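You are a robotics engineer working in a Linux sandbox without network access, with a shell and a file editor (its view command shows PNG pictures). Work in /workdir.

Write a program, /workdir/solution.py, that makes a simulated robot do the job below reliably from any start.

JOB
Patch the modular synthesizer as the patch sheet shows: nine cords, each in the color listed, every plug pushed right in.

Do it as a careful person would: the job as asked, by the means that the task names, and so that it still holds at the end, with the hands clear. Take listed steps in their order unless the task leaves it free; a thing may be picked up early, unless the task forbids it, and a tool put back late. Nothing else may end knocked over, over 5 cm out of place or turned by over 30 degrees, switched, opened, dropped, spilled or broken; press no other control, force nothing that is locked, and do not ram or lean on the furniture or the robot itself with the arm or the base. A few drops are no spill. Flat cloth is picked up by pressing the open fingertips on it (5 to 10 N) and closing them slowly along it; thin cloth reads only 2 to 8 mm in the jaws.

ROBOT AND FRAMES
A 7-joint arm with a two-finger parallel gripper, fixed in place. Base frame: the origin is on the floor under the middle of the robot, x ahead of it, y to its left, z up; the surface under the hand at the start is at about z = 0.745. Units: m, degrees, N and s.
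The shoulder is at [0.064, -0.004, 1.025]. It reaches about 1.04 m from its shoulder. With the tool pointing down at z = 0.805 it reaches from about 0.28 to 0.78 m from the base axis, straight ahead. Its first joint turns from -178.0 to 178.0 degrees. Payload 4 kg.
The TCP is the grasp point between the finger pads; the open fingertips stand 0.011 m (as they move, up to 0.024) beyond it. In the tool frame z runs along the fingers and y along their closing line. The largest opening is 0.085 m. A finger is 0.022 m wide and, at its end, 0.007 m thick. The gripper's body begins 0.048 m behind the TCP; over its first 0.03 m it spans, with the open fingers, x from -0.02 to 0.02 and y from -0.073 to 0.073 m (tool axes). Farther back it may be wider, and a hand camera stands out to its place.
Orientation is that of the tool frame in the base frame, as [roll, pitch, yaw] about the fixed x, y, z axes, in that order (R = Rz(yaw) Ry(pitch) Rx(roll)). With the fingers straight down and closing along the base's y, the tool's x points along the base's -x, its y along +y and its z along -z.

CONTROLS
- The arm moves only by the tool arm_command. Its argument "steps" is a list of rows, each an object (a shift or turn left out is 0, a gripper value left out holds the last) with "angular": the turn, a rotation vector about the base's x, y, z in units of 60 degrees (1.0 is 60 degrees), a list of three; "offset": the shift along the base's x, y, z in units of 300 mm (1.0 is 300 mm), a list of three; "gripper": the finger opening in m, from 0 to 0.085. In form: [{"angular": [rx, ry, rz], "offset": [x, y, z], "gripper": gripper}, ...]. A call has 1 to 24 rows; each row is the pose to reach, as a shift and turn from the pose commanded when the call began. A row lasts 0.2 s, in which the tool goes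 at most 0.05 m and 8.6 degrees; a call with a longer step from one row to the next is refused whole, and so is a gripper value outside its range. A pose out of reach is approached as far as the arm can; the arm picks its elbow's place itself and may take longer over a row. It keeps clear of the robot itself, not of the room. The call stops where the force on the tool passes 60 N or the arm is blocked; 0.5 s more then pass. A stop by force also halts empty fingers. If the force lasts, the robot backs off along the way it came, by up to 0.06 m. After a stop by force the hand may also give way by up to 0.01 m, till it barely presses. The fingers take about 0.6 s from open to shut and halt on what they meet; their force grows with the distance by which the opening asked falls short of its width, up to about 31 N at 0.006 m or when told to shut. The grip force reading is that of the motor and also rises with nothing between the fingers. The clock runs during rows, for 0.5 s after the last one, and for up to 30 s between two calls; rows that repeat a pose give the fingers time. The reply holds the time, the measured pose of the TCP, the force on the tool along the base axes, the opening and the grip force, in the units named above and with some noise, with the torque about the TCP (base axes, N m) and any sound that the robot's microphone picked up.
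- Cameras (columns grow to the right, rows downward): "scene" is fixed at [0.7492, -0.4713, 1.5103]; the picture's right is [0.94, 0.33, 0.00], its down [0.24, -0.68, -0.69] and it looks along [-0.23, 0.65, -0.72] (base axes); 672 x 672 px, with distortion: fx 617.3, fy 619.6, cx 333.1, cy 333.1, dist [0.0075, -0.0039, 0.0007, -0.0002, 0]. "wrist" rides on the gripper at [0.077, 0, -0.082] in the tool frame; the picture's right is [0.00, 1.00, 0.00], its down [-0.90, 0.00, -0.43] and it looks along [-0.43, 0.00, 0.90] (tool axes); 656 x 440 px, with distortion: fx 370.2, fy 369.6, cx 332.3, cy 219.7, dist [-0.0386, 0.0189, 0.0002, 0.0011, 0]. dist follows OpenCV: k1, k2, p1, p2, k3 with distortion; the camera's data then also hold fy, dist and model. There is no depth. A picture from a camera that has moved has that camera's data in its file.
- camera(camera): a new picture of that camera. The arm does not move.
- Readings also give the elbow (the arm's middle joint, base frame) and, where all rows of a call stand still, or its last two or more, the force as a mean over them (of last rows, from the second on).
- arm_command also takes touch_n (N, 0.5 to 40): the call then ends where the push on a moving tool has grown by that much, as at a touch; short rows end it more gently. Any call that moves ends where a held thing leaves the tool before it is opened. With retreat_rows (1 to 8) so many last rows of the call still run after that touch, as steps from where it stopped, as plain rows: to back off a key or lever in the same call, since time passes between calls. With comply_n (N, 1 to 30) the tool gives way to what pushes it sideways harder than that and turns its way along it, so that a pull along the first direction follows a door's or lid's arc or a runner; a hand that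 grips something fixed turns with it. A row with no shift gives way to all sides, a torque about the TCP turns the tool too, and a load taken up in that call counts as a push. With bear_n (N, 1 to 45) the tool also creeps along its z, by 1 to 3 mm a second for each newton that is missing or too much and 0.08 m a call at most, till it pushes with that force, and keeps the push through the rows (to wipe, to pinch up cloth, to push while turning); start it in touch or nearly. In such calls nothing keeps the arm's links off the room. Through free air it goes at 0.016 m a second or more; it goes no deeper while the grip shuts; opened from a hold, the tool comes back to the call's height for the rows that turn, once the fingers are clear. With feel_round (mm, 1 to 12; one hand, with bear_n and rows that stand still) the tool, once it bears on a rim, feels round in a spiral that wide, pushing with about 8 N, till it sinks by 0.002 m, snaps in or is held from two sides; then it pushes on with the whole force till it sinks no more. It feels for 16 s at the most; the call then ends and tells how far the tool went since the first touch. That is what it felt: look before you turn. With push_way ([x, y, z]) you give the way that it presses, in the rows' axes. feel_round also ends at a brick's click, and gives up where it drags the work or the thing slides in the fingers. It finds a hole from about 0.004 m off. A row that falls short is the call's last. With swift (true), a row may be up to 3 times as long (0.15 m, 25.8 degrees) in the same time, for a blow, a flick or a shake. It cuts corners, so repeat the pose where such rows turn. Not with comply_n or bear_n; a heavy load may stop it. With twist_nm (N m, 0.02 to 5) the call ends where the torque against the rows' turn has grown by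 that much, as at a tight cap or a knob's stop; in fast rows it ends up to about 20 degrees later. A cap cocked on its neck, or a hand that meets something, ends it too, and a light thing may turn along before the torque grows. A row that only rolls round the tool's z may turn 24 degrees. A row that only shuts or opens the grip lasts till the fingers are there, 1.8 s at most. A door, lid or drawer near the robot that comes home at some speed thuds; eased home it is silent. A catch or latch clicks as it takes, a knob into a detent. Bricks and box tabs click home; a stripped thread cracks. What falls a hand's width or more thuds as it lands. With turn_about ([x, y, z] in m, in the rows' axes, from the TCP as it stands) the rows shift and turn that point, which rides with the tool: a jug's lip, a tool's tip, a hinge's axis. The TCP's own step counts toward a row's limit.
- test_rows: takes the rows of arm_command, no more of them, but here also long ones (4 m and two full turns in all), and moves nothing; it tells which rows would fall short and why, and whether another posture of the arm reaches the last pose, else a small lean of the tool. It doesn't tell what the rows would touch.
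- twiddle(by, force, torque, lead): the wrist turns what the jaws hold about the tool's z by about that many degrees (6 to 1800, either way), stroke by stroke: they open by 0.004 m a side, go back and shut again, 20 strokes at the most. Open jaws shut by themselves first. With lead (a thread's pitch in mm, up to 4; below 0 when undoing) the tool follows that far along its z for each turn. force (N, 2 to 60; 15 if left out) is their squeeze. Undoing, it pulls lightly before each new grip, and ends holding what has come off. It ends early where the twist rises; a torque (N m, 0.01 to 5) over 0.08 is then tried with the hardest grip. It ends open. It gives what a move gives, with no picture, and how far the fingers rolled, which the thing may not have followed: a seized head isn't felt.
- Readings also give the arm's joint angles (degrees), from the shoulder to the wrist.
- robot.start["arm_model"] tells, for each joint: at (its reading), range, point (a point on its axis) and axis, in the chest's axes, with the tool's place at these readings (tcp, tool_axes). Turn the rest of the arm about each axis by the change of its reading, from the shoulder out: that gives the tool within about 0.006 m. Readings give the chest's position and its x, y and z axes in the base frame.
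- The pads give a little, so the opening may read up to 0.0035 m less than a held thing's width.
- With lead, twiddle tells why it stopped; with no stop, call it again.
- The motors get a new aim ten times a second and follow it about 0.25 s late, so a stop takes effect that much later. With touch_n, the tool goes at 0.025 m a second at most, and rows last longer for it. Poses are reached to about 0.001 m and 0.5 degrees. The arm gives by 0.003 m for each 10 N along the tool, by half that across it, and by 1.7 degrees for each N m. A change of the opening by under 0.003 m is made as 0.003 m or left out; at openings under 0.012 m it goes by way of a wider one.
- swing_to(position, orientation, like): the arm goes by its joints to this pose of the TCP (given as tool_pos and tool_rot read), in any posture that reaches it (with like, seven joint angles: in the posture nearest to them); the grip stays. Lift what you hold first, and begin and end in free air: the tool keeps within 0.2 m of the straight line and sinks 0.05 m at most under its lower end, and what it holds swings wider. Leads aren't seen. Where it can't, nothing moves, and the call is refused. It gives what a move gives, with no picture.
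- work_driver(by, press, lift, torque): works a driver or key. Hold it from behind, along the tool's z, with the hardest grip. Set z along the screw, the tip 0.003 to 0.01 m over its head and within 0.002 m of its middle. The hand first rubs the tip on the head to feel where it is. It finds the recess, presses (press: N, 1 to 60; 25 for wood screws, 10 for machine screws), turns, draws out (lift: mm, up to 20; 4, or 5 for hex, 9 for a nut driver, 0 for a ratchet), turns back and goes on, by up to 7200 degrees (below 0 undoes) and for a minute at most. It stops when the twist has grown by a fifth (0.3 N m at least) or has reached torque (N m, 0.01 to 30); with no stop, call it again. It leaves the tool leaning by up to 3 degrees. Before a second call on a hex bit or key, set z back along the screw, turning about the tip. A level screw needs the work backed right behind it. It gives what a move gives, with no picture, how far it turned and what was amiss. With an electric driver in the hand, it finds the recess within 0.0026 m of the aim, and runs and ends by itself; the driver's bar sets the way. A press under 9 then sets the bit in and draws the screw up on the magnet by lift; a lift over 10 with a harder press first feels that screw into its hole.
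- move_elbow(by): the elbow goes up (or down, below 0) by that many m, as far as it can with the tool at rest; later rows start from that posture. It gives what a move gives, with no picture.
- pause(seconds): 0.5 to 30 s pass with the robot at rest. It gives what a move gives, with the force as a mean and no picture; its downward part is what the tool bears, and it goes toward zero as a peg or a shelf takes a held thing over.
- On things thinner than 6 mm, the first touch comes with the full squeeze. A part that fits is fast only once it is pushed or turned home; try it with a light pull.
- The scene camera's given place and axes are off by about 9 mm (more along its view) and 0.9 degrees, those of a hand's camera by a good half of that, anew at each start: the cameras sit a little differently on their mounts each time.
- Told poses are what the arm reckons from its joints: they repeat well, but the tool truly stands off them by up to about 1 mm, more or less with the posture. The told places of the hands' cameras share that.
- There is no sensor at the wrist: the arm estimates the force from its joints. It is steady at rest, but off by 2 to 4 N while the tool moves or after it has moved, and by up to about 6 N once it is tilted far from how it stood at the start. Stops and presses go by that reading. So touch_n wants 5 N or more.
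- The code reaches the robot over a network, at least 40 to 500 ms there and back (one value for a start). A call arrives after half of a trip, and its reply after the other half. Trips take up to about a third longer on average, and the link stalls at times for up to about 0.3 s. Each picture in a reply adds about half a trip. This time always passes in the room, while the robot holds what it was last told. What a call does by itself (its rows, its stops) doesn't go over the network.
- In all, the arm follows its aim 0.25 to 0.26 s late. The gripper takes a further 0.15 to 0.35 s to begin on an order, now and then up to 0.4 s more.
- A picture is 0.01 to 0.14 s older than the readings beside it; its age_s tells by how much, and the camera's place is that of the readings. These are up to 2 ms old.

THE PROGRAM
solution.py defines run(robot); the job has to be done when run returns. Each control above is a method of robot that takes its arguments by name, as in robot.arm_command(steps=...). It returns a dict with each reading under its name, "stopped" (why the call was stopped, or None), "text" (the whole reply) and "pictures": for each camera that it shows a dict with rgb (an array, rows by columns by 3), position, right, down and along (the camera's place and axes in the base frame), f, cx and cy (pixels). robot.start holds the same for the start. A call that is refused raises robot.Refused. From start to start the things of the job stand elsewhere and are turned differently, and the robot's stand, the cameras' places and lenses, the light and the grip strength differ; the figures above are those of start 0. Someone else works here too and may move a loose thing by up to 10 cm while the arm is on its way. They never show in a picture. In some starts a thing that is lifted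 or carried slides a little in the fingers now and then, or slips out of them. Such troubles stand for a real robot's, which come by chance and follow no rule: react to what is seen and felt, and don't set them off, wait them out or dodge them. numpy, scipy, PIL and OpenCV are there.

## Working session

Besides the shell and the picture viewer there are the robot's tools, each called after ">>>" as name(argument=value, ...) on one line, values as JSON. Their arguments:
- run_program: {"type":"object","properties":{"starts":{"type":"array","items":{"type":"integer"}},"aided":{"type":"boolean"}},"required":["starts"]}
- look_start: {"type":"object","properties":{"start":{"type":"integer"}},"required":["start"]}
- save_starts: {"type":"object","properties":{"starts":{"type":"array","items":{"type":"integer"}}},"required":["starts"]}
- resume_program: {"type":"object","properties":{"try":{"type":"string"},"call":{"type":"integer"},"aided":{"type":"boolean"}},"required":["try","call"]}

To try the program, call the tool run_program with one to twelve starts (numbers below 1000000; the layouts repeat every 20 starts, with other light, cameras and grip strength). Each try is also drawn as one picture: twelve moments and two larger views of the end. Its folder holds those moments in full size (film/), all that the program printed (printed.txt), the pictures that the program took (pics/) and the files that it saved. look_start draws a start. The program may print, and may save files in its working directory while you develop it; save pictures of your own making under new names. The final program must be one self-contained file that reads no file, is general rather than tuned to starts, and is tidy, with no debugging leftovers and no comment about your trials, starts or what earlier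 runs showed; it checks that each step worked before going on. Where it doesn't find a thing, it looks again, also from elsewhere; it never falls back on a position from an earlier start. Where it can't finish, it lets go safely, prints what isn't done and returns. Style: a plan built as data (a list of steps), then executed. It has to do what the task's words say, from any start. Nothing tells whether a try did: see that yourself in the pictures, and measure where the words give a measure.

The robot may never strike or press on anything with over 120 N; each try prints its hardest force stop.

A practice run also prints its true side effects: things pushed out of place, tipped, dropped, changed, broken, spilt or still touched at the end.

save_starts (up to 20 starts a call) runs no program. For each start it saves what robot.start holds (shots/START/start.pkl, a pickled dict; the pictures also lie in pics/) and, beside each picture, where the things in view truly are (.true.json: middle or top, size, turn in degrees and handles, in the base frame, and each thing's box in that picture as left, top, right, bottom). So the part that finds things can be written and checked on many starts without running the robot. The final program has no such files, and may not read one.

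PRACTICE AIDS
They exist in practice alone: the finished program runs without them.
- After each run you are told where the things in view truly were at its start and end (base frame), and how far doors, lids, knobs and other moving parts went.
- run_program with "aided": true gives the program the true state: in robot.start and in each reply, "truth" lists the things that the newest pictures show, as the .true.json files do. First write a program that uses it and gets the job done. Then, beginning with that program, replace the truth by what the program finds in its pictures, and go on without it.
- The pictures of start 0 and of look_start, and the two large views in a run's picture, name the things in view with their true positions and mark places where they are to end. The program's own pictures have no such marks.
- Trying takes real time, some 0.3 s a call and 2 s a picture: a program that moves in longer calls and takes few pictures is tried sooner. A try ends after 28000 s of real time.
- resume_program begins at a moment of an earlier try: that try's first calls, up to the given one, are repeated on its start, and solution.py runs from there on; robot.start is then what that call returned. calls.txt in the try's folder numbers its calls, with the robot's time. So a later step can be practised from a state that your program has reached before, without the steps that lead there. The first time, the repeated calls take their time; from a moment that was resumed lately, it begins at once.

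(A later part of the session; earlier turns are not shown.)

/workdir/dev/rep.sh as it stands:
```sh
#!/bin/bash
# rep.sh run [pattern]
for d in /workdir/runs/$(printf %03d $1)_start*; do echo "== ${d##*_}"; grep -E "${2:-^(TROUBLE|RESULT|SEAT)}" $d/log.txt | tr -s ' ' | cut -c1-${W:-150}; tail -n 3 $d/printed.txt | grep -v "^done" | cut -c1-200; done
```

```bash
cd /workdir; dev/rep.sh 14 '^(TROUBLE|RESULT|SEAT|STEP)'
```

```text
== start0
STEP first_end ('yellow', 'CLOCK: BEAT') 0
RESULT CLOCK: BEAT snap (0, 0) load 16.6 surface None
SEAT CLOCK: BEAT (np.float64(0.001), np.float64(0.00030180596632778416))
STEP second_end ('CLOCK: BEAT', 'STEPS: CLOCK') 0
RESULT STEPS: CLOCK snap (0, 0) load 12.1 surface None
SEAT STEPS: CLOCK (np.float64(0.005), np.float64(0.0006042429978313959))
STEP first_end ('red', 'TONE: RAMP') 0
RESULT TONE: RAMP snap (0, 0) load 19.8 surface None
SEAT TONE: RAMP (np.float64(0.0024999999999999996), np.float64(0.00032514563742174634))
STEP second_end ('TONE: RAMP', 'FILTER: IN') 0
RESULT FILTER: IN snap (0, 0) load 19.9 surface None
SEAT FILTER: IN (np.float64(0.0015000000000000005), np.float64(0.0003536690915792369))
STEP first_end ('blue', 'WOBBLE: SINE') 0
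RESULT WOBBLE: SINE NO SNAP (0, 0) load 15.3 surface None
SEAT WOBBLE: SINE (np.float64(0.0035000000000000005), np.float64(0.0006749000900404392))
STEP second_end ('WOBBLE: SINE', 'FILTER: SWEEP') 0
TROUBLE the plug is not to be made out where it was
STEP second_end ('WOBBLE: SINE', 'FILTER: SWEEP') 1
TROUBLE the plug is not to be made out where it was
STEP second_end ('WOBBLE: SINE', 'FILTER: SWEEP') 2
RESULT FILTER: SWEEP snap (0, 0) load 15.6 surface None
SEAT FILTER: SWEEP (np.float64(0.005), np.float64(0.0004405715928929664))
== start14
STEP first_end ('yellow', 'CLOCK: BEAT') 0
RESULT CLOCK: BEAT NO SNAP (0, 0) load 16.5 surface None
RESULT2 CLOCK: BEAT NO SNAP load 0.0 0.002
SEAT CLOCK: BEAT (np.float64(0.004), np.float64(0.0003964102611822505))
STEP second_end ('CLOCK: BEAT', 'STEPS: CLOCK') 0
RESULT STEPS: CLOCK NO SNAP (1.8, 0) load 21.1 surface 0.002
RESULT2 STEPS: CLOCK snap load 17.2 0.0059
SEAT STEPS: CLOCK (np.float64(0.0035000000000000005), np.float64(0.0004869646008473217))
STEP first_end ('red', 'TONE: RAMP') 0
RESULT TONE: RAMP NO SNAP (0, 0) load 20.6 surface None
RESULT2 TONE: RAMP snap load 19.4 0.0056
SEAT TONE: RAMP (np.float64(0.002), np.float64(0.00041733810528450535))
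STEP second_end ('TONE: RAMP', 'FILTER: IN') 0
TROUBLE the cord's free end cannot be gripped
STEP second_end ('TONE: RAMP', 'FILTER: IN') 1
TROUBLE the cord's free end cannot be gripped
STEP second_end ('TONE: RAMP', 'FILTER: IN') 2
TROUBLE the cord's free end cannot be gripped
STEP second_end ('TONE: RAMP', 'FILTER: IN') 3
TROUBLE the cord's free end cannot be gripped
gave up after 3
== start3
STEP first_end ('yellow', 'CLOCK: BEAT') 0
RESULT CLOCK: BEAT NO SNAP (0, 0) load 11.3 surface None
TROUBLE the plug gave way in the fingers
STEP first_end ('yellow', 'CLOCK: BEAT') 1
RESULT CLOCK: BEAT NO SNAP (0, 0) load 8.2 surface None
TROUBLE the plug gave way in the fingers
STEP first_end ('yellow', 'CLOCK: BEAT') 2
RESULT CLOCK: BEAT NO SNAP (0, 0) load 18.4 surface None
RESULT2 CLOCK: BEAT snap load 18.1 0.0056
SEAT CLOCK: BEAT (np.float64(0.002), np.float64(0.0007374836678379351))
STEP second_end ('CLOCK: BEAT', 'STEPS: CLOCK') 0
RESULT STEPS: CLOCK snap (0.9, 1.6) load 10.0 surface -0.0009
SEAT STEPS: CLOCK (np.float64(0.005), np.float64(0.0006584997866205862))
STEP first_end ('red', 'TONE: RAMP') 0
RESULT TONE: RAMP NO SNAP (0, 0) load 20.9 surface None
RESULT2 TONE: RAMP snap load 14.7 0.0059
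SEAT TONE: RAMP (np.float64(0.002), np.float64(0.00043969734007826174))
STEP second_end ('TONE: RAMP', 'FILTER: IN') 0
TROUBLE the cord's free end cannot be gripped
STEP second_end ('TONE: RAMP', 'FILTER: IN') 1
TROUBLE the cord's free end cannot be gripped
STEP second_end ('TONE: RAMP', 'FILTER: IN') 2
TROUBLE the cord's free end cannot be gripped
STEP second_end ('TONE: RAMP', 'FILTER: IN') 3
TROUBLE the cord's free end cannot be gripped
gave up after 3
== start7
STEP first_end ('yellow', 'CLOCK: BEAT') 0
RESULT CLOCK: BEAT NO SNAP (0, 0) load 14.0 surface None
RESULT2 CLOCK: BEAT snap load 13.0 0.0052
SEAT CLOCK: BEAT (np.float64(0.0005), np.float64(0.0005571658981821897))
STEP second_end ('CLOCK: BEAT', 'STEPS: CLOCK') 0
RESULT STEPS: CLOCK NO SNAP (0, 0) load 15.0 surface None
SEAT STEPS: CLOCK (np.float64(0.004), np.float64(0.0006939953770375374))
STEP first_end ('red', 'TONE: RAMP') 0
RESULT TONE: RAMP NO SNAP (0, 0) load 19.8 surface None
RESULT2 TONE: RAMP snap load 13.4 0.0052
SEAT TONE: RAMP (np.float64(0.0024999999999999996), np.float64(0.0004985678624584403))
STEP second_end ('TONE: RAMP', 'FILTER: IN') 0
TROUBLE the plug is no longer where it was
STEP second_end ('TONE: RAMP', 'FILTER: IN') 1
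RESULT FILTER: IN NO SNAP (0, 0) load 20.4 surface None
RESULT2 FILTER: IN snap load 15.5 0.0059
SEAT FILTER: IN (np.float64(0.002), np.float64(0.0004249125501065875))
STEP first_end ('blue', 'WOBBLE: SINE') 0
RESULT WOBBLE: SINE NO SNAP (0, 0) load 19.0 surface None
RESULT2 WOBBLE: SINE snap load 16.7 0.0056
SEAT WOBBLE: SINE (np.float64(0.002), np.float64(0.0007712217063421541))
STEP second_end ('WOBBLE: SINE', 'FILTER: SWEEP') 0
RESULT FILTER: SWEEP snap (1.8, 0) load 17.8 surface -0.0001
SEAT FILTER: SWEEP (np.float64(0.0035000000000000005), np.float64(0.00047345435443565747))
```

View /workdir/runs/014_start3/film.png

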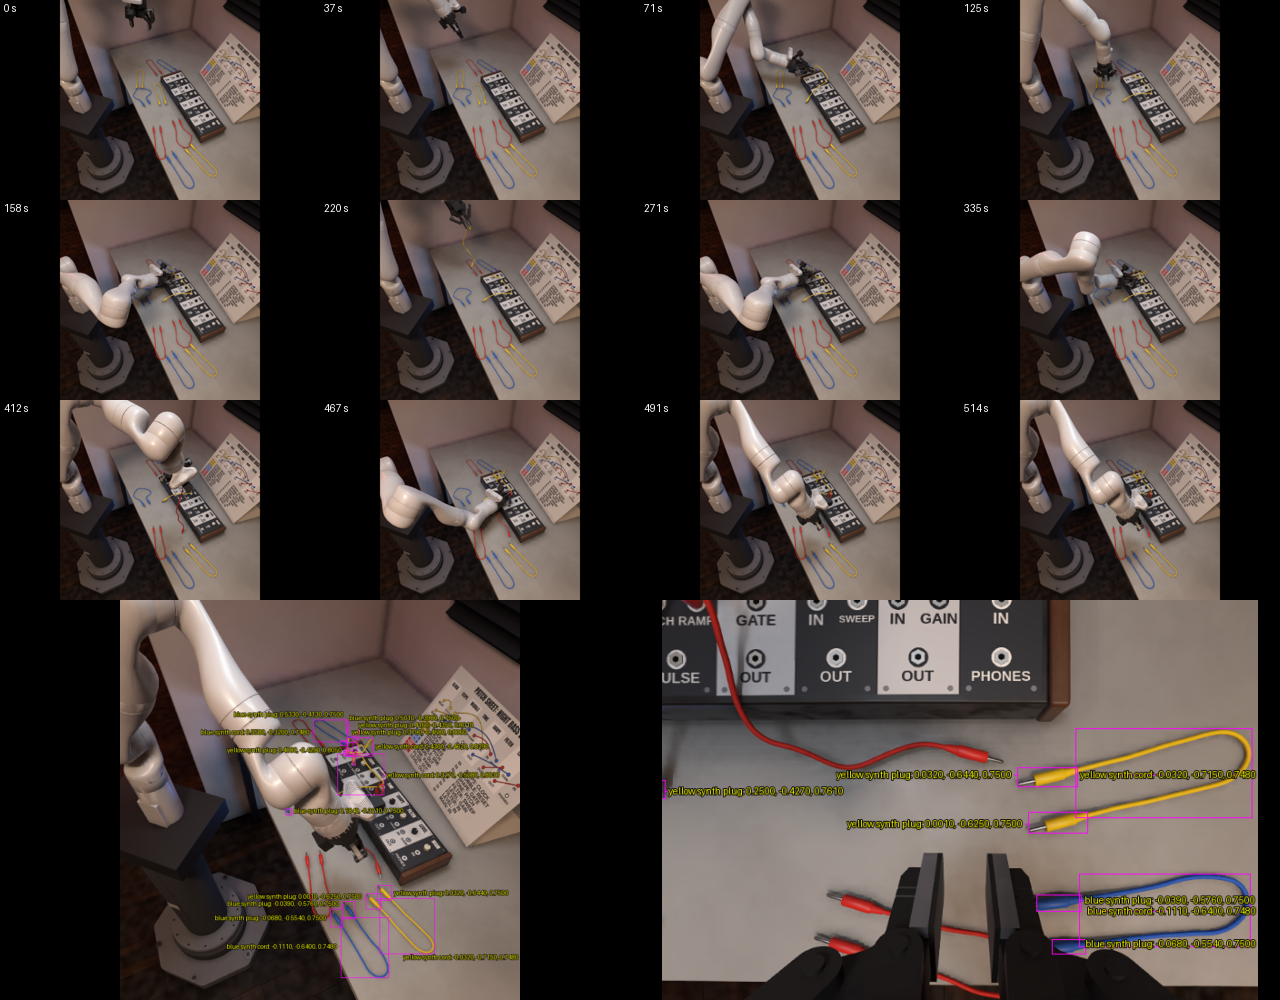

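```bash
cd /workdir; sed -n '1,110p' runs/014_start3/log.txt | tr -s ' ' | cut -c1-170 | grep -v "look \[" | sed -n '18,100p'
```

```text
 #23 rows15 t=44.8 w=36 [0.2415, -0.4715, 0.8473] [ 0.6 0.2 -1. ] F [1.0, 0.1, 1.8] 0.0159 [-96 47 -43 88 29 58 81]
 #25 rows7 t=47.1 w=38 [0.1694, -0.3618, 0.8485] [-0.8 0.7 0.4] F [3.0, -2.3, 2.7] 0.0159 [-110 36 -47 113 29 46 81]
 free fit [24, 26] gaps [4. 1. 0.5] tilt 1.2 misfit 0.20 spread 39
 #27 rows7 t=49.7 w=40 [0.2345, -0.3983, 0.8075] [ 0.5 -0.1 0.2] F [1.2, 0.7, 1.6] 0.0159 [-67 41 -24 108 51 51 42]
 free fit [24, 26, 28] gaps [ 1.8 -0.4 0.8] tilt -2.7 misfit 0.21 spread 40
 take [ -65. -150. -46.] [ 0.97 -0.23 -0. ] misfit 0.24 near 0.24 68 1 [-0. -0. 1.] 0.0
 #29 rows4 t=51.4 w=42 [0.2342, -0.3982, 0.7719] [ 0.1 -0. -0.6] F [0.6, -1.1, 2.5] 0.0159 [-66 45 -21 108 54 48 37]
 #30 rows1 t=52.7 w=43 [0.2342, -0.3981, 0.772] [ 0.1 0.1 -0.5] F [0.5, -1.0, 2.2] 0.0092 [-66 45 -21 108 54 48 37]
 held [-0.0125 0. 0.0289] [-0.9261 0.001 0.3773] 0.0092 32.8
 #32 rows3 t=54.0 w=45 [0.2341, -0.3983, 0.8126] [-0.1 -0.2 0.6] F [1.4, -0.1, -0.3] 0.0092 [-68 40 -25 108 50 52 42]
 paths 84 ok 3 best margin 4.1394
 path 6 5.2869 4.1394
 landing 1 [-0.0281 -0.135 -0.0508] 0.0
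 #33 rows24 t=59.8 w=56 [0.2862, -0.3458, 1.1006] [-1.2 -0.8 0.1] F [-0.9, -2.0, 0.7] 0.0092 [-87 6 -8 99 -33 71 -41]
 #34 rows12 t=62.8 w=61 [0.2193, -0.4142, 1.1005] [-1.6 -0.5 -0. ] F [-1.5, -1.0, 2.7] 0.0092 [-95 15 -6 88 -32 78 -33]
 #36 scene
 #37 rows15 t=66.8 w=68 [0.285, -0.3502, 0.9559] [0.6 0.1 0.4] F [-2.5, -4.4, 2.6] 0.0092 [-88 17 -9 116 -42 48 -22]
 #38 scene
 #39 rows16 t=71.0 w=75 [0.4024, -0.4092, 0.8625] [ 0.6 -0.7 -0.2] F [-1.4, 2.2, 4.0] 0.0092 [-13 53 24 139 -30 -64 -23]
 #40 scene
 #41 rows3 t=72.3 w=77 [0.4021, -0.4089, 0.8494] [ 0.3 -0.4 0.7] F [-1.6, 0.1, 4.3] 0.0092 [-13 56 24 138 -30 -66 -24]
 panel moved [-0.8483 0.0204 -0.7937] 0.9872
 #43 rows3 t=73.8 w=80 [0.4012, -0.409, 0.8396] [0.1 0.2 0.1] F [-3.8, 1.5, 6.2] 0.0092 [-13 58 23 138 -32 -67 -26]
 panel moved [-0.8735 0.1185 -0.8833] 1.0
 #45 rows1 t=74.8 w=82 [0.4007, -0.4089, 0.8375] [-0.5 0.2 -0.2] F [-1.2, 0.6, 4.0] 0.0092 [-13 58 23 138 -31 -67 -26]
 push [ 0.4 -0.1 5. ] [ 0.5 -0.2 -0.1] [ 0.9 -1. 4. ] 0.0092
 #46 rows1 t=75.5 w=83 [0.4015, -0.4089, 0.8356] [ 0.2 0.3 -0.1] F [-2.8, 1.4, 5.4] 0.0092 [-13 58 23 138 -31 -67 -25]
 push [-0.4 -0.2 3. ] [-0.1 -0.3 -0.2] [ 2.1 -2.3 5.4] 0.0092
 #47 rows1 t=76.4 w=84 [0.4016, -0.4087, 0.833] [ 0.5 0.5 -0.7] F [-3.7, 0.8, 5.4] 0.0092 [-13 59 23 138 -31 -68 -26]
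 push [-0.6 0. 0.5] [-0.5 -0.2 -0.6] [ 3.2 -2.1 5.4] 0.0092
 #48 rows1 t=77.2 w=85 [0.4011, -0.4088, 0.832] [0.3 0.7 0.3] F [-2.3, 0.1, 5.1] 0.0092 [-14 59 23 138 -31 -68 -26]
 push [-0.4 -0.5 -0.7] [-0.5 -0.7 0.2] [ 2.1 -0.9 5.1] 0.0092
 #49 rows1 t=78.0 w=86 [0.401, -0.4089, 0.8298] [0.1 0.6 0.2] F [-2.3, 0.3, 6.0] 0.0092 [-13 60 23 137 -31 -68 -26]
 push [ 0.1 -0.1 -2.7] [-0.2 -0.5 0.2] [ 2. -1.1 6. ] 0.0092
 #50 rows1 t=78.8 w=88 [0.401, -0.4095, 0.8286] [0.1 0.1 0.9] F [-3.7, 1.9, 7.8] 0.0092 [-13 60 23 137 -31 -68 -26]
 push [ 0.3 0.5 -3.9] [0. 0.1 1. ] [ 2.8 -3.1 7.8] 0.0092
 #51 rows1 t=79.6 w=89 [0.401, -0.4096, 0.8266] [ 0.1 -0.1 0.9] F [-3.3, 1.2, 10.4] 0.0092 [-14 60 22 137 -31 -68 -27]
 push [ 0.1 0.5 -5.9] [-0.1 0.3 0.9] [ 2.7 -2.3 10.4] 0.0092
 #52 rows1 t=80.4 w=90 [0.4012, -0.4094, 0.8246] [ 0.2 -0.2 0.8] F [-3.6, 1.6, 11.0] 0.0092 [-13 61 22 137 -32 -69 -27]
 push [ 0.1 0.5 -7.9] [-0. 0.5 1. ] [ 2.8 -2.8 11. ] 0.0092
 #53 rows1 t=81.2 w=91 [0.4012, -0.4097, 0.824] [ 0.2 -0.4 2.2] F [-4.5, 2.2, 12.7] 0.0092 [-14 61 22 137 -32 -68 -27]
 push [ 0. 0.2 -0.7] [0. 0.7 2.3] [ 3.4 -3.6 12.7] 0.0092
 #54 rows1 t=82.0 w=93 [0.4011, -0.4096, 0.8233] [ 0.6 -0.9 3.5] F [-4.1, 1.5, 15.3] 0.0092 [-13 61 22 137 -32 -69 -27]
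 push [ 0. 0.2 -1.3] [-0.2 1.5 3.7] [ 3.3 -2.8 15.3] 0.0092
 #55 rows1 t=82.8 w=94 [0.4009, -0.4095, 0.8226] [ 0.7 -1.4 4.7] F [-2.5, 0.3, 15.4] 0.0092 [-14 61 22 137 -32 -69 -27]
 push [ 0.2 -0. -2. ] [-0.2 2.1 5. ] [ 2.2 -1.2 15.4] 0.0092
 #56 rows1 t=83.6 w=96 [0.401, -0.4092, 0.8215] [ 1.1 -1.6 5.5] F [-3.0, 1.2, 17.5] 0.0092 [-14 62 22 137 -32 -69 -27]
 push [-0.1 -0.2 -3.1] [-0.6 2.6 5.9] [ 2.4 -2.2 17.5] 0.0092
 #57 rows1 t=84.4 w=97 [0.4011, -0.4092, 0.8195] [ 1.5 -2. 5.4] F [-2.5, 0.4, 16.6] 0.0092 [-13 62 22 137 -32 -68 -27]
 push [ 0.1 -0.5 -5.3] [-0.7 3. 5.7] [ 2.2 -1.3 16.6] 0.0092
RESULT CLOCK: BEAT NO SNAP (0, 0) load 11.3 surface None
 #58 rows7 t=86.4 w=101 [0.4012, -0.4093, 0.8626] [ 0.1 -0.2 0.1] F [-2.1, 0.2, 2.9] 0.0092 [-13 53 24 139 -30 -64 -23]
TROUBLE the plug gave way in the fingers
 #59 scene
 #60 rows1 t=87.4 w=104 [0.4009, -0.409, 0.8731] [-0.2 0.1 -0.2] F [-4.1, 0.9, 3.8] 0.0092 [-12 51 25 139 -29 -62 -22]
 paths 12 ok 0 best margin -4.4338
 #61 rows1 t=88.7 w=106 [0.4011, -0.409, 0.8728] [ 0. 0.1 -0.6] F [-2.5, 1.3, 3.4] 0.0159 [-12 52 25 139 -30 -63 -22]
 #62 rows1 t=89.5 w=106 [0.4011, -0.409, 0.8729] [ 0. 0.1 -0.5] F [-2.5, 1.2, 3.4] 0.0159 [-12 52 25 139 -30 -63 -22]
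STEP first_end ('yellow', 'CLOCK: BEAT') 1
 #63 rows3 t=91.3 w=108 [0.4007, -0.4086, 0.9934] [-0.4 0.5 0. ] F [-4.2, 0.0, 5.8] 0.0159 [ -5 27 35 138 -34 -43 -2]
 #64 swing t=96.4 w=111 [0.4334, -0.2103, 1.0332] [-0.3 0.7 -0.2] F [-0.3, -2.3, 1.4] 0.0159 [-17 2 6 113 14 42 -31]
 #65 rows6 t=98.2 w=112 [0.478, -0.256, 0.9796] [-0.2 -0.3 0.5] F [-0.9, -0.6, 3.6] 0.0159 [-21 14 7 110 11 32 -26]
 #67 rows8 t=100.7 w=114 [0.3362, -0.1415, 0.9784] [-0.4 0.4 -0.5] F [-0.9, -1.2, 3.7] 0.0159 [-12 -9 2 135 24 35 -48]
 #69 rows9 t=103.4 w=116 [0.2077, -0.2932, 0.9791] [-0.5 -0.2 0.1] F [-0.6, -0.7, 2.8] 0.0159 [-26 -10 28 134 22 31 -32]
 #71 rows1 t=105.0 w=118 [0.2087, -0.2931, 1.0034] [ 1. 0.1 -0. ] F [0.3, -0.7, 2.9] 0.0159 [-25 -13 27 131 22 38 -32]
 #72 swing t=111.2 w=121 [0.0239, -0.4659, 1.033] [-0.2 0.2 -0.4] F [-1.2, -2.2, 2.8] 0.0159 [-109 14 0 98 -27 59 76]
 #73 rows5 t=112.8 w=122 [0.0247, -0.4658, 0.9791] [ 0.6 0.3 -0. ] F [-2.2, -1.1, 3.7] 0.0159 [-110 18 0 105 -31 50 83]
 #75 rows9 t=115.5 w=124 [-0.1463, -0.621, 0.979] [-0.2 -0.1 0.3] F [-2.1, 0.8, 2.9] 0.0159 [-118 45 4 57 -29 74 83]
 #77 rows8 t=118.0 w=127 [-0.0051, -0.7461, 0.9788] [ 0.6 -0.7 -0.3] F [-2.1, 0.1, 2.4] 0.0159 [-95 49 14 49 -27 63 40]
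survey [66, 68, 70, 74, 76, 78] [('y', -256, -223, True, 0), ('b', -280, 41, True, 0), ('y', 231, -112, True, 0), ('r', 81, -214, True, 0), ('b', -292, 75, True, 0), ('y'
```

```bash
cd /workdir; grep -n "RESULT" runs/014_start14/log.txt | head -3; awk '/RESULT CLOCK: BEAT/{f=1} f{print; c++} c>14{exit}' runs/014_start14/log.txt | tr -s ' ' | cut -c1-170; grep -B16 -m1 "RESULT CLOCK: BEAT" runs/014_start14/log.txt | grep -E "push" | tr -s ' '; cat dev/m.py
```

```text
97:RESULT CLOCK: BEAT NO SNAP (0, 0) load 16.5 surface None
107:RESULT2 CLOCK: BEAT NO SNAP load 0.0 0.002
202:RESULT STEPS: CLOCK NO SNAP (1.8, 0) load 21.1 surface 0.002
RESULT CLOCK: BEAT NO SNAP (0, 0) load 16.5 surface None
 #67 rows3 t=108.3 w=129 [0.358, 0.4995, 0.8191] [ 0.1 0.1 -0.1] F [-1.4, 3.0, 1.8] 0.0092 [ 38 73 -45 130 160 95 -143]
 #68 rows1 t=109.8 w=131 [0.358, 0.4995, 0.8191] [ 0.1 0.1 -0.1] F [-1.5, 2.4, 0.4] 0.016 [ 38 73 -45 130 160 95 -143]
 #69 look [-0.1 -0.1 -0.4] [ 0. 0.1 -0. ]
 #70 rows6 t=111.7 w=134 [0.3644, 0.5063, 0.8447] [ 0. -0.3 -0.2] F [-0.7, 2.1, -4.3] 0.016 [ 39 73 -44 129 162 99 -143]
 #71 look [-0.1 0.2 -0.2] [-0.2 -0.1 0. ]
 #72 rows2 t=112.9 w=137 [0.3645, 0.5065, 0.8448] [ 0. 0.4 -0.1] F [-0.7, 2.9, -2.3] 0.016 [ 39 73 -44 129 163 100 -144]
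 #73 rows1 t=114.0 w=140 [0.3645, 0.5067, 0.8459] [0. 0.6 1. ] F [-1.5, 3.8, -1.4] 0.002 [ 39 73 -44 129 163 100 -144]
 relief 0.002
 #74 look [0.1 0.4 0.8] [ 0.3 -0. 0.1]
RESULT2 CLOCK: BEAT NO SNAP load 0.0 0.002
 #75 look [0.1 0.4 0.8] [ 0.3 -0. 0.1]
 #76 rows1 t=115.1 w=144 [0.3645, 0.5066, 0.8458] [-0. -0.1 -0.1] F [-1.4, 3.9, -1.4] 0.002 [ 39 73 -44 129 163 100 -144]
 #77 rows1 t=116.1 w=146 [0.3649, 0.5064, 0.8463] [ 0.4 -0.3 0.4] F [-1.0, 2.3, -2.7] 0.016 [ 39 73 -44 129 163 100 -144]
 #78 look [ 0.4 -0.2 0.5] [-0.1 0. -0. ]
 push [ 0. -0.4 -1.7] [-0.3 2.9 6.6] [-2.7 4.7 10.4] 0.0092
 push [ 0. -0.4 -1.9] [-0.4 3.4 8.4] [-2. 3.8 12.6] 0.0092
 push [ 0.2 -0. -3. ] [-0.2 4.4 9.3] [-2.5 3.2 14.5] 0.0092
 push [-0. -0. -3.6] [-0.6 5. 10.7] [-3. 4.9 14.2] 0.0092
 push [ 0.3 -0. -5. ] [-0.3 5.6 11.3] [-3.6 5.1 13.8] 0.0092
 push [ 0.1 0.1 -5.9] [-0.5 6.4 12.4] [-4.3 4.9 16.7] 0.0092
import sys,cv2,numpy as np,glob,os
# m.py run start cols scale n1 n2 ...
d=glob.glob(f'/workdir/runs/{int(sys.argv[1]):03d}_start{sys.argv[2]}')[0]; cols,sc=int(sys.argv[3]),float(sys.argv[4]); ims=[]
crop=[int(k) for k in os.environ.get('CROP','0,0,672,672').split(',')]
wc=[int(k) for k in os.environ.get('WCROP','0,0,656,440').split(',')]; W,H=wc[2]-wc[0],wc[3]-wc[1]
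names=sys.argv[5:] or [os.path.basename(f)[:4] for f in sorted(glob.glob(d+'/d/*.png'))]
if len(names)==1 and '-' in names[0]:
    a,b=map(int,names[0].split('-')); names=[os.path.basename(f)[:4] for f in sorted(glob.glob(d+'/d/*.png')) if a<=int(os.path.basename(f)[:4])<=b]
for n in names:
    f=glob.glob(f'{d}/d/{int(n):04d}*.png')[0]; im=cv2.imread(f)
    if f.endswith('s.png'):
        im=im[crop[1]:crop[3],crop[0]:crop[2]]; k=min(W/im.shape[1],H/im.shape[0]); im=cv2.resize(im,None,fx=k,fy=k,interpolation=cv2.INTER_CUBIC)
        im=cv2.copyMakeBorder(im,0,H-im.shape[0],0,W-im.shape[1],0)
    else: im=im[wc[1]:wc[3],wc[0]:wc[2]]
    im=(255*(im/255.)**0.8).astype('uint8')
    im=cv2.resize(im,None,fx=sc,fy=sc,interpolation=cv2.INTER_AREA if sc<1 else cv2.INTER_CUBIC); cv2.putText(im,str(int(n)),(5,18),0,.6,(0,255,0),2); ims.append(im)
while len(ims)%cols: ims.append(ims[0]*0)
cv2.imwrite('/workdir/v/a.png',np.vstack([np.hstack(ims[i:i+cols]) for i in range(0,len(ims),cols)]))
```

```bash
cd /workdir; sed -n '68,96p' runs/014_start14/log.txt | tr -s ' ' | cut -c1-150 | grep -vE "^ #.*rows1 "; python dev/m.py 14 14 3 0.65 69 71 74 78 80 81
```

```text
 push [-0.5 -0.1 -0.2] [-0.3 -0. 1.1] [-1.9 1.8 0.5] 0.0092
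 push [-0. 0.4 -1.9] [-0.1 0.4 1.4] [-2. 1.7 2.5] 0.0092
 push [ 0.1 0.4 -4.1] [0.1 0.6 1.2] [-2.7 2. 3.3] 0.0092
 push [ 0.1 0.3 -4.9] [0.1 0.7 2.4] [-3. 1.8 5.6] 0.0092
 push [ 0. 0.2 -7. ] [-0. 1.3 2.3] [-2.1 3.8 5.1] 0.0092
 push [ 0.1 0.1 -0.9] [-0. 2.1 3.4] [-2.8 3. 6.6] 0.0092
 push [-0. -0. -1.4] [-0.2 2.7 4.9] [-3. 1.8 8.5] 0.0092
 push [ 0. -0.4 -1.7] [-0.3 2.9 6.6] [-2.7 4.7 10.4] 0.0092
 push [ 0. -0.4 -1.9] [-0.4 3.4 8.4] [-2. 3.8 12.6] 0.0092
 #59 rows10 t=96.2 w=111 [0.358, 0.4992, 0.822] [2.2 2.1 6.8] F [0.8, 5.0, 11.5] 0.0092 [ 38 73 -45 130 160 95 -143]
 push [ 0.2 -0. -3. ] [-0.2 4.4 9.3] [-2.5 3.2 14.5] 0.0092
 #61 rows10 t=99.6 w=116 [0.3576, 0.4995, 0.8215] [2.2 2.7 8.2] F [-0.1, 3.7, 11.9] 0.0092 [ 38 73 -46 130 159 96 -143]
 push [-0. -0. -3.6] [-0.6 5. 10.7] [-3. 4.9 14.2] 0.0092
 #63 rows10 t=103.0 w=121 [0.358, 0.4992, 0.8201] [2.7 2.9 8.7] F [1.5, 6.8, 12.3] 0.0092 [ 38 73 -45 130 160 95 -143]
 push [ 0.3 -0. -5. ] [-0.3 5.6 11.3] [-3.6 5.1 13.8] 0.0092
 #65 rows10 t=106.3 w=126 [0.3579, 0.4996, 0.8193] [3.1 3.7 9.9] F [0.7, 5.3, 14.4] 0.0092 [ 38 73 -45 130 160 95 -143]
 push [ 0.1 0.1 -5.9] [-0.5 6.4 12.4] [-4.3 4.9 16.7] 0.0092
```

View /workdir/v/a.png

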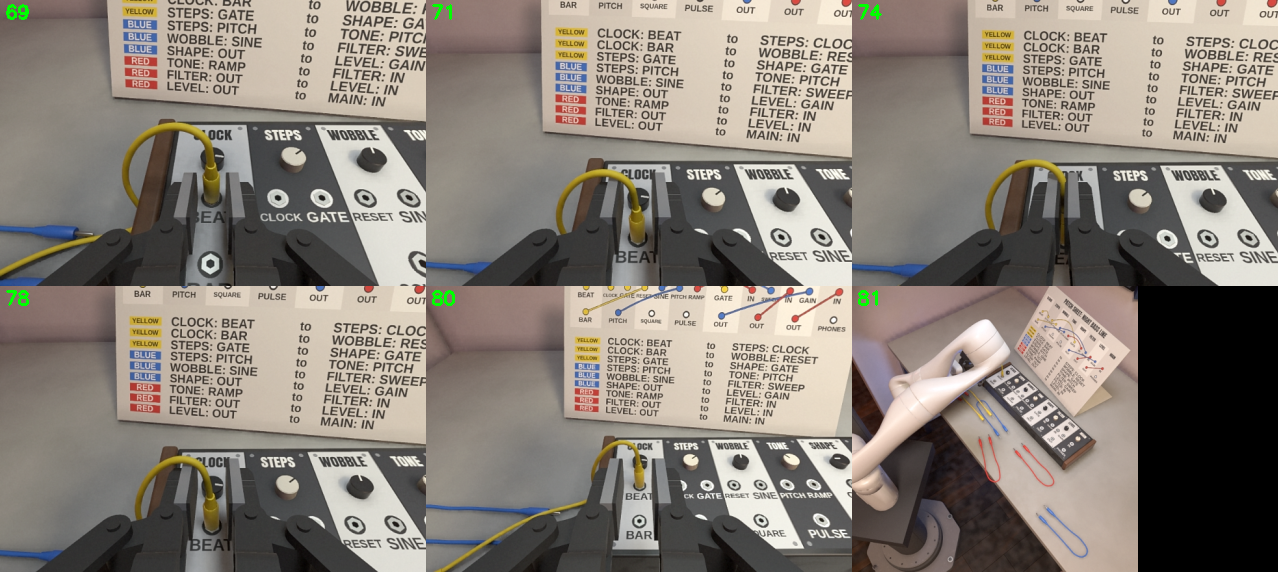

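```bash
cd /workdir; cat runs/014_*/log.txt | grep -E "^    #" | sed -E 's/.*\] ?//' | sort | uniq -c | sort -rn | grep -v "#" | head -12; for s in 0 7; do echo == $s; grep -E "push|snap|RESULT|relief" runs/014_start$s/log.txt | tr -s ' ' | awk '/push/{printf "%s ", $0; n++; print ""} !/push/{print}' | sed -E 's/ push \[ ?([-0-9.]+) +([-0-9.]+) +([-0-9.]+) ?\] \[ ?([-0-9.]+) +([-0-9.]+) +([-0-9.]+) ?\] \[ ?([-0-9.]+) +([-0-9.]+) +([-0-9.]+) ?\].*/\3:\9/' | tr '\n' ' ' | sed -E 's/#[0-9]+ rows[0-9]+ t=[^s]*sound[^:]*:/<SND>/g; s/RESULT/\nRESULT/g' | cut -c1-420; echo; done
```

```text
   1399 
     17 heard: snap
      1 out of reach, approached as far as the arm can: row 1 (row 1: joint 4, 6 at its end (1 is at the shoulder); short by 0.023 m and 0.0 degrees)
== 0
5.2:-1.8 3.:-2.8 1.2:-2.1 -0.8:-1.7 -2.6:-1.4 -3.8:1. -4.5:3.5 -5.5:3.6 -8.4:3.5 -0.2:4.2 -0.5:7.2 -1.1:8.8 -1.3:10.6 -2.2:11.4 -2.7:13.8 -3.6:15.  #64 rows10 t=109.9 w=132 [0.5279, 0.3734, 0.8164] [2.8 1.8 8.2] F [2.0, -0.3, 11.4] 0.0092 [ 68 75 54 130 -162 92 132] heard: snap 
RESULT CLOCK: BEAT snap (0, 0) load 16.6 surface None 4.6:-1.4 2.9:-1.2 1.5:-1.3 -1.5:-1.6 -2.5:-1.3 -3.7:0. -5.:2.4 -7.3:1.9 -0.2:3.5 -1.1:4.8 -1.9:6.8 -2.1:7.5 -3.:10.4  #111 rows10 t=174.8 w=223 [0.5543, 0.3467, 0.8163] [3.1 1.4 5.1] F [4.6, 1.0, 5.0] 0.0092 [ 12 69 -22 128 14 -84 24] heard: snap 
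RESULT STEPS: CLOCK snap (0, 0) load 12.1 surface None 4.9:-1.9 2.7:-1.7 1.1:-1.4 -1.5:-0.8 -4.2:0.3 -4.6:1.8 -5.4:4.1 -5.9:5.9 -8.3:4.6 -0.5:6.5 -0.7:8.6 -1.4:11. -2.1:12.8 -2.5:14.1 -3.2:15.5 -3.5:18.1  #172 rows10 t=268.6 w=360 [0.6422, 0.2442, 0.8172] [4.1 1.4 9.6] F [5.7, 0.9, 14.1] 0.0092 [-33 88 -66 118 1 -42 82] heard: snap 
RESULT TONE: RAMP snap (0, 0) load 19.8 surface None 5.3:-1.6 3.3:-0.8 0.9:-1.2 -1.2:-1.1 -1.5:0.4 -3.2:1.6 -3.6:3.7 -4.5:5.7 -7.3:4.6 -0.3:6. -0.5:9.5 -0.9:10.5 -1.4:13. -2.:15. -2.9:15.8 -3.3:18.1 -4.1:18.7  #225 rows10 t=342.1 w=486 [0.6969, 0.1848, 0.8168] [ 3.7 0.6 11. ] F [7.8, -0.2, 14.0] 0.0092 [-42 93 -72 109 -9 -27 98] heard: snap 
RESULT FILTER: IN snap (0, 0) load 19.9 surface None 5.2:-2.2 3.:-1.5 0.9:-1.4 -0.7:-1.7 -2.1:-0.6 -3.8:0.7 -4.6:2.8 -7.3:2.5 -0.4:4.1 -0.5:7.8 -0.8:10.2 -1.1:11.8 -2.7:11.5 -2.9:14.1 -5.8:12.6 
RESULT WOBBLE: SINE NO SNAP (0, 0) load 15.3 surface None  #286 rows3 t=431.6 w=612 [0.6054, 0.2841, 0.8182] [-0.2 0.3 0.1] F [1.4, 0.0, 1.7] 0.0092 [-20 78 -53 124 9 -55 59] heard: snap 5.:-1.7 3.1:-1.4 0.3:-1.3 -0.7:-1.1 -1.6:1. -3.8:1.8 -4.8:3.5 -5.6:4.1 -7.7:4.7 -0.5:7.2 -1.1:9.4 -1.2:11. -2.:12.5 -2.5:14.4 -4.2:13.5  #373 rows10 t=548.0 w=751 [0.7146, 0.1641, 0.8186] [4.7 0.9 9.4] F [5.3, 0.9, 12.7] 0.0092 [-32 
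RESULT FILTER: SWEEP snap (0, 0) load 15.6 surface None 

== 7
5.3:3. 2.8:4. 1.7:4.4 -0.9:2.1 -2.6:4.3 -4.7:4.4 -5.2:6.1 -6.:8.3 -7.8:7.5 -0.9:10.9 -0.9:13.5 -2.:15. -2.4:17.3 -3.9:16.6 -5.8:15.8 
RESULT CLOCK: BEAT NO SNAP (0, 0) load 14.0 surface None  relief 0.0052 -0.1:5.5 0.:8.2 0.:11. -0.:12.8 -0.8:13.7  #73 rows1 t=92.8 w=122 [0.4475, 0.5055, 0.8416] [1.6 2.2 9.1] F [-1.8, 3.2, 15.2] 0.0052 [ 89 67 39 125 -13 -67 -38] heard: snap -2.7:15.2 
RESULT2 CLOCK: BEAT snap load 13.0 0.0052 4.8:1.8 3.:3.7 0.8:2.2 -0.9:1.1 -1.7:2.1 -3.9:4.7 -4.9:6.4 -5.1:8.3 -7.8:7.7 -0.2:8.8 -1.2:9.2 -1.4:12.5 -1.8:13.8 -2.2:17. -3.2:18.1 -6.4:15.7 
RESULT STEPS: CLOCK NO SNAP (0, 0) load 15.0 surface None  #124 rows3 t=146.9 w=216 [0.469, 0.4708, 0.8161] [-0.2 -0. -0.4] F [-2.9, 3.9, 2.6] 0.0092 [ 74 62 28 126 -6 -69 -27] heard: snap 5.4:3.4 3.4:3. 0.7:3.3 -1.2:0.6 -3.:1.8 -3.8:5.2 -5.:6.9 -5.4:8.9 -7.5:8.5 -0.4:10.2 -0.4:11.9 -0.7:14.6 -1.1:16.8 -3.:15.9 -3.1:17.8 -3.2:19.8 -3.4:22.8 -4.8:21.4 -6.:20.3 
RESULT TONE: RAMP NO SNAP (0, 0) load 19.8 surface None  relief 0.0052 -0.1:4.7 -0.1:6.8 -0.:9. -0.1:11.1 -0.:15.5 -0.8:15.5  #205 rows10 t=252.3 w=380 [0.5694, 0.3795, 0.8414] [3.5 0.8 9.1] F [-0.7, 3.6, 13.3] 0.0052 [ 24 60 -9 124 13 -76 9] heard: snap 
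RESULT2 TONE: RAMP snap load 13.4 0.0052 5.:3.9 3.1:4.6 0.7:5.2 -0.7:2.8 -2.:5.3 -2.9:5.4 -3.9:6.4 -4.5:7.5 -5.4:8.4 -7.8:5.9 -0.2:6.9 -0.3:10.2 -1.1:13.8 -1.5:17. -2.:18.7 -2.2:19.2 -2.5:22.4 -2.8:24.7 
RESULT FILTER: IN NO SNAP (0, 0) load 20.4 surface None  relief 0.0059 -0.1:5.4 -0.1:8.9 0.:9.9 -0.:11.8 -0.:11.7 -0.:13.9 -0.1:17.9 -2.6:17.1  #293 rows10 t=350.1 w=552 [0.6244, 0.321, 0.8386] [ 3.2 2.3 10.8] F [-0.2, 2.8, 16.1] 0.0059 [ -5 66 -32 119 23 -61 28] heard: snap 
RESULT2 FILTER: IN snap load 15.5 0.0059 5.4:1.9 3.2:2.7 1.3:2.4 -1.:1.9 -1.4:4.7 -3.9:5. -4.4:7.4 -4.7:10. -5.3:12.4 -7.4:10.9 -0.2:12.4 -0.3:15.4 -2.:15.6 -2.3:18.3 -3.:17.8 -4.1:19.8 -4.8:21.5 -7.8:21.4 
RESULT WOBBLE: SINE NO SNAP (0, 0) load 19.0 surface None  relief 0.0052 -0.1:4.3 -0.:7.4 -0.:9.1 -0.1:11.4 -0.:12.5 -0.:16.2 -0.6:18.2 -1.7:17.7  #379 rows10 t=460.8 w=716 [0.5314, 0.4173, 0.8413] [ 4.2 1. 13.2] F [-2.4, 3.3, 16.2] 0.0056 [ 30 61 -12 126 4 -79 12] heard: snap 
RESULT2 WOBBLE: SINE snap load 16.7 0.0056 4.9:4.1 3.6:3.9 1.1:3.1 -0.:4.3 0.1:6.8 2.:2.3 -0.:2.8 -1.8:2.6 -3.:4.7 -3.9:6.3 -4.7:9.1 -5.6:10.6 -7.3:12.7 0.:14.7 -1.8:14.8 -2.5:16.4 -2.8:17.7 -3.1:18.9 -5.:19.4  #439 rows10 t=530.4 w=823 [0.6453, 0.2927, 0.8162] [ 0.8 -2.4 9. ] F [-5.7, -2.5, 18.0] 0.0092 [-32 86 -66 98 -38 4 128] heard: snap 
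RESULT FILTER: SWEEP snap (1.8, 0) load 17.8 surface -0.0001 
```

```bash
cd /workdir; for s in 0 3 14 7; do echo == $s; grep -E "free end\?|landing|  take|TROUBLE|free fit" runs/014_start$s/log.txt | tr -s ' ' | cut -c1-190 | uniq | awk '/free end/{f=1} /landing/{f=0; print} f' | head -24; done
```

```text
== 0
 landing 1 [-0.0281 -0.135 -0.0508] 0.0
 free end? [74, 76, 78] [ -54. -107. -41.][ 0.5 -0.5 -0.7]0.21
 free fit [80, 82] gaps [ 0.4 5.9 21.8] tilt -41.4 misfit 0.22 spread 63
 free fit [80, 82, 84] gaps [ 0.1 5.6 21.5] tilt -41.5 misfit 0.23 spread 63
 take [ -54. -107. -41.] [ 0.5 -0.56 -0.66] misfit 0.23 near 0.22 76 1 [-0.08 -0.66 0.75] 0.4
 free fit [131, 133] gaps [3. 0.5 1.1] tilt -1.4 misfit 0.19 spread 40
 free fit [131, 133, 135] gaps [2.3 0. 0.9] tilt -2.3 misfit 0.24 spread 40
 take [ 34. -155. -46.] [-0.96 -0.27 -0. ] misfit 0.27 near 0.19 68 1 [-0. 0. 1.] 0.0
 landing -1 [-0.1744 -0.135 -0.0508] 0.0
 free end? [180, 182, 184] [-137. -104. -39.][-0.2 -0.6 -0.8]0.26
 free fit [186, 188] gaps [ 1.2 8.2 26.9] tilt -51.2 misfit 0.28 spread 79
 free fit [186, 188, 190] gaps [ 0.5 7.5 26.3] tilt -51.4 misfit 0.27 spread 79
 take [-137. -104. -39.] [-0.16 -0.6 -0.79] misfit 0.28 near 0.15 68 1 [-0.71 -0.34 0.62] 0.0
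 free fit [245, 249] gaps [3.1 0.7 1.3] tilt -1.5 misfit 0.25 spread 45
 free fit [245, 249, 251] gaps [2.2 0.1 1.5] tilt -3.2 misfit 0.26 spread 46
 take [ -88. -202. -46.] [ 0.99 0.1 -0. ] misfit 0.31 near 0.20 68 1 [ 0. -0. 1.] 0.0
 landing -1 [-0.2284 -0.135 -0.0508] 0.0
 free end? [293, 295, 297] [-308. -73. -40.][ 0.9 -0.4 0.2]0.21 [-187. -103. -39.][-0.3 -0.5 -0.8]0.29
 free fit [299, 301] gaps [ 1. 8. 26.8] tilt -51.4 misfit 0.46 spread 79
 free fit [299, 301, 303] gaps [ 0.4 7.4 26.2] tilt -51.4 misfit 0.45 spread 79
 free fit [299, 301, 303, 305] gaps [ 0.7 7.7 26.2] tilt -50.6 misfit 0.44 spread 77
TROUBLE the plug is not to be made out where it was
 free end? [310, 312, 314] [-309. -72. -45.][ 0.9 -0.4 0.1]0.28 [-187. -103. -39.][-0.3 -0.5 -0.8]0.30 [-325. -104. -43.][-0. 0.1 -1. ]0.45
 free fit [316, 318] gaps [ 2. 9.1 27.9] tilt -51.6 misfit 0.47 spread 80
== 3
 landing 1 [-0.0281 -0.135 -0.0508] 0.0
 landing -1 [-0.3499 -0.135 -0.0508] 0.0
 landing -1 [-0.3499 -0.135 -0.0508] 0.0
 free end? [205, 207, 209] [-353. -92. -46.][-0.2 -0.9 -0.3]0.37
 free fit [211, 213] gaps [-1. -0.5 5.7] tilt -14.9 misfit 0.31 spread 43
 free fit [211, 213, 215] gaps [-1.4 -0.8 5.6] tilt -15.5 misfit 0.34 spread 43
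 take [-352. -93. -46.] [-0.15 -0.97 -0.21] misfit 0.37 near 0.46 68 1 [-0.4 -0.04 0.92] 0.4
 free fit [294, 296] gaps [3.4 0.6 0.6] tilt 0.0 misfit 0.20 spread 39
 free fit [294, 296, 298] gaps [ 1.7 -0.4 0.9] tilt -3.0 misfit 0.22 spread 40
 take [ 68. -132. -46.] [-0.99 0.16 -0. ] misfit 0.24 near 0.23 68 1 [0. 0. 1.] 0.0
 landing 1 [ 0.1202 -0.135 -0.0508] 0.3
 free end? [359, 361, 363] [183. -97. -47.][ 1. -0.2 -0.2]0.25 [ 71. -209. -42.][-0.9 0.3 0.2]0.25
TROUBLE the cord's free end cannot be gripped
 free end? [368, 370, 372] [183. -97. -47.][ 1. -0.2 -0.2]0.25 [ 71. -209. -41.][-0.9 0.3 0.3]0.27
TROUBLE the cord's free end cannot be gripped
 free end? [377, 379, 381] [183. -97. -47.][ 1. -0.2 -0.2]0.23 [ 71. -210. -42.][-0.9 0.3 0.2]0.25
TROUBLE the cord's free end cannot be gripped
 free end? [386, 388, 390] [183. -98. -47.][ 1. -0.2 -0.2]0.24 [ 71. -210. -43.][-0.9 0.3 0.1]0.27
TROUBLE the cord's free end cannot be gripped
== 14
 landing -1 [-0.3499 -0.135 -0.0508] 4.2306147
 free end? [85, 87, 89] [ -95. -163. -47.][ 1. -0. -0.]0.19 [ -94. -127. -47.][ 1. -0. -0.]0.19 [-296. -182. -45.][ 1. -0.3 -0. ]0.23 [-401. -85. -44.][-0.8 -0.6 -0. ]0.29
 free fit [91, 93] gaps [2.1 0.8 3.4] tilt -6.2 misfit 0.25 spread 38
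 free fit [91, 93, 95] gaps [ 1. -0. 3.3] tilt -7.9 misfit 0.26 spread 39
 take [-401. -85. -46.] [-0.8 -0.58 -0.14] misfit 0.26 near 0.25 68 1 [-0.14 0.02 0.99] 0.0
 free fit [177, 181] gaps [4.3 1.4 1.1] tilt 0.6 misfit 0.19 spread 31
 free fit [177, 181, 183] gaps [2.5 0.3 1.3] tilt -2.5 misfit 0.21 spread 32
 take [ 79. -150. -46.] [-1. 0.02 -0. ] misfit 0.26 near 0.18 68 1 [-0. 0. 1.] 0.0
 landing 1 [ 0.1474 -0.135 -0.0508] 0.0
 free end? [247, 249, 251] [205. -91. -47.][ 0.9 -0.2 -0.2]0.19 [ -22. -191. -47.][-0.9 0.4 -0.1]0.23 [ -38. -225. -49.][-0.9 0.3 -0.2]0.49
TROUBLE the cord's free end cannot be gripped
 free end? [256, 258, 260] [205. -91. -46.][ 0.9 -0.2 -0.2]0.19 [ -23. -191. -48.][-0.9 0.3 -0.1]0.24 [ -38. -225. -49.][-0.9 0.3 -0.2]0.52
TROUBLE the cord's free end cannot be gripped
 free end? [265, 267, 269] [205. -91. -46.][ 1. -0.3 -0.2]0.23 [ -23. -191. -48.][-0.9 0.4 -0.1]0.26
TROUBLE the cord's free end cannot be gripped
 free end? [274, 276, 278] [205. -91. -46.][ 0.9 -0.2 -0.2]0.18 [ -22. -191. -47.][-0.9 0.4 -0.1]0.25 [ -37. -225. -48.][-0.9 0.3 -0.2]0.51
TROUBLE the cord's free end cannot be gripped
== 7
 landing 1 [-0.0281 -0.135 -0.0508] 0.0
 free end? [82, 84, 86] [ -67. -107. -40.][ 0.1 -0.6 -0.8]0.42
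 free fit [88, 90] gaps [ 1.1 7.7 25.7] tilt -48.6 misfit 0.23 spread 72
 free fit [88, 90, 92] gaps [ 1.7 8.2 26.1] tilt -48.0 misfit 0.41 spread 71
 take [ -67. -107. -39.] [ 0.16 -0.62 -0.77] misfit 0.45 near 0.65 68 1 [-0.41 -0.64 0.65] 0.0
 free fit [143, 145] gaps [3.9 1.1 1.1] tilt -0.0 misfit 0.25 spread 37
 free fit [143, 145, 147] gaps [2.2 0. 1.2] tilt -2.8 misfit 0.27 spread 37
 take [ 119. -246. -46.] [-0.99 0.12 -0. ] misfit 0.32 near 0.23 68 1 [-0. 0. 1.] 0.0
 landing -1 [-0.1744 -0.135 -0.0508] 0.0
 free end? [214, 216, 218] [-134. -106. -39.][-0.2 -0.6 -0.8]0.39
 free fit [220, 222] gaps [ 0.6 7.5 26.2] tilt -51.1 misfit 0.39 spread 77
 free fit [220, 222, 224] gaps [ 1. 7.9 26.2] tilt -49.9 misfit 0.61 spread 74
 take [-133. -106. -39.] [-0.15 -0.61 -0.78] misfit 0.65 near 1.09 68 1 [-0.68 -0.38 0.62] 0.0
TROUBLE the plug is no longer where it was
 free end? [229, 231, 233] [-133. -106. -39.][-0.2 -0.6 -0.8]0.31
 free fit [235, 237] gaps [ 0.4 7.3 25.9] tilt -50.8 misfit 0.35 spread 76
 free fit [235, 237, 239] gaps [ 0.7 7.5 25.9] tilt -49.9 misfit 0.54 spread 74
 take [-133. -106. -39.] [-0.15 -0.62 -0.77] misfit 0.56 near 0.79 68 1 [-0.68 -0.38 0.63] 0.0
 free fit [316, 318] gaps [2.8 0.3 0.9] tilt -1.3 misfit 0.30 spread 37
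 free fit [316, 318, 320] gaps [3.2 0.5 0.7] tilt -0.4 misfit 0.34 spread 37
 take [ -89. -252. -46.] [0.97 0.25 0. ] misfit 0.36 near 0.41 68 1 [ 0. -0. 1.] 0.0
 landing -1 [-0.2284 -0.135 -0.0508] 0.0
 free end? [388, 390, 392] [-285. -89. -47.][-1. -0.1 -0.3]0.26 [-323. 9. -43.][ 1. -0.1 0.1]0.35
 free fit [394, 396] gaps [1.3 0.9 5.6] tilt -11.2 misfit 0.24 spread 39
```

```bash
cd /workdir; ls runs/014_start14/d | grep png | awk -F. '{print $1}' | tr '\n' ' ' | sed 's/.*0183/0183/' | cut -c1-200; ls runs/014_start3/d | grep png | awk -F. '{print $1}' | tr '\n' ' ' | sed 's/.*0298/0298/' | cut -c1-200
```

```text
0183 0186 0189 0190s 0192s 0194s 0196 0198 0222 0224 0227 0239 0242 0244 0245s 0247 0249 0251 0252s 0256 0258 0260 0261s 0265 0267 0269 0270s 0274 0276 0278 0279s 
0298 0301 0304 0305s 0307s 0309s 0311 0313 0337 0339 0342 0351 0354 0356 0357s 0359 0361 0363 0364s 0368 0370 0372 0373s 0377 0379 0381 0382s 0386 0388 0390 0391s 
```

```bash
cd /workdir; CROP=100,90,560,480 python dev/m.py 14 14 3 0.65 189 190 192 194 245 249; cp v/a.png v/b.png; CROP=100,90,560,480 python dev/m.py 14 3 3 0.65 304 305 307 309 357 361; python -c "
import cv2,numpy as np
cv2.imwrite('v/a.png',np.vstack([cv2.imread('v/b.png'),cv2.imread('v/a.png')]))"
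```

```text
(no output)
```

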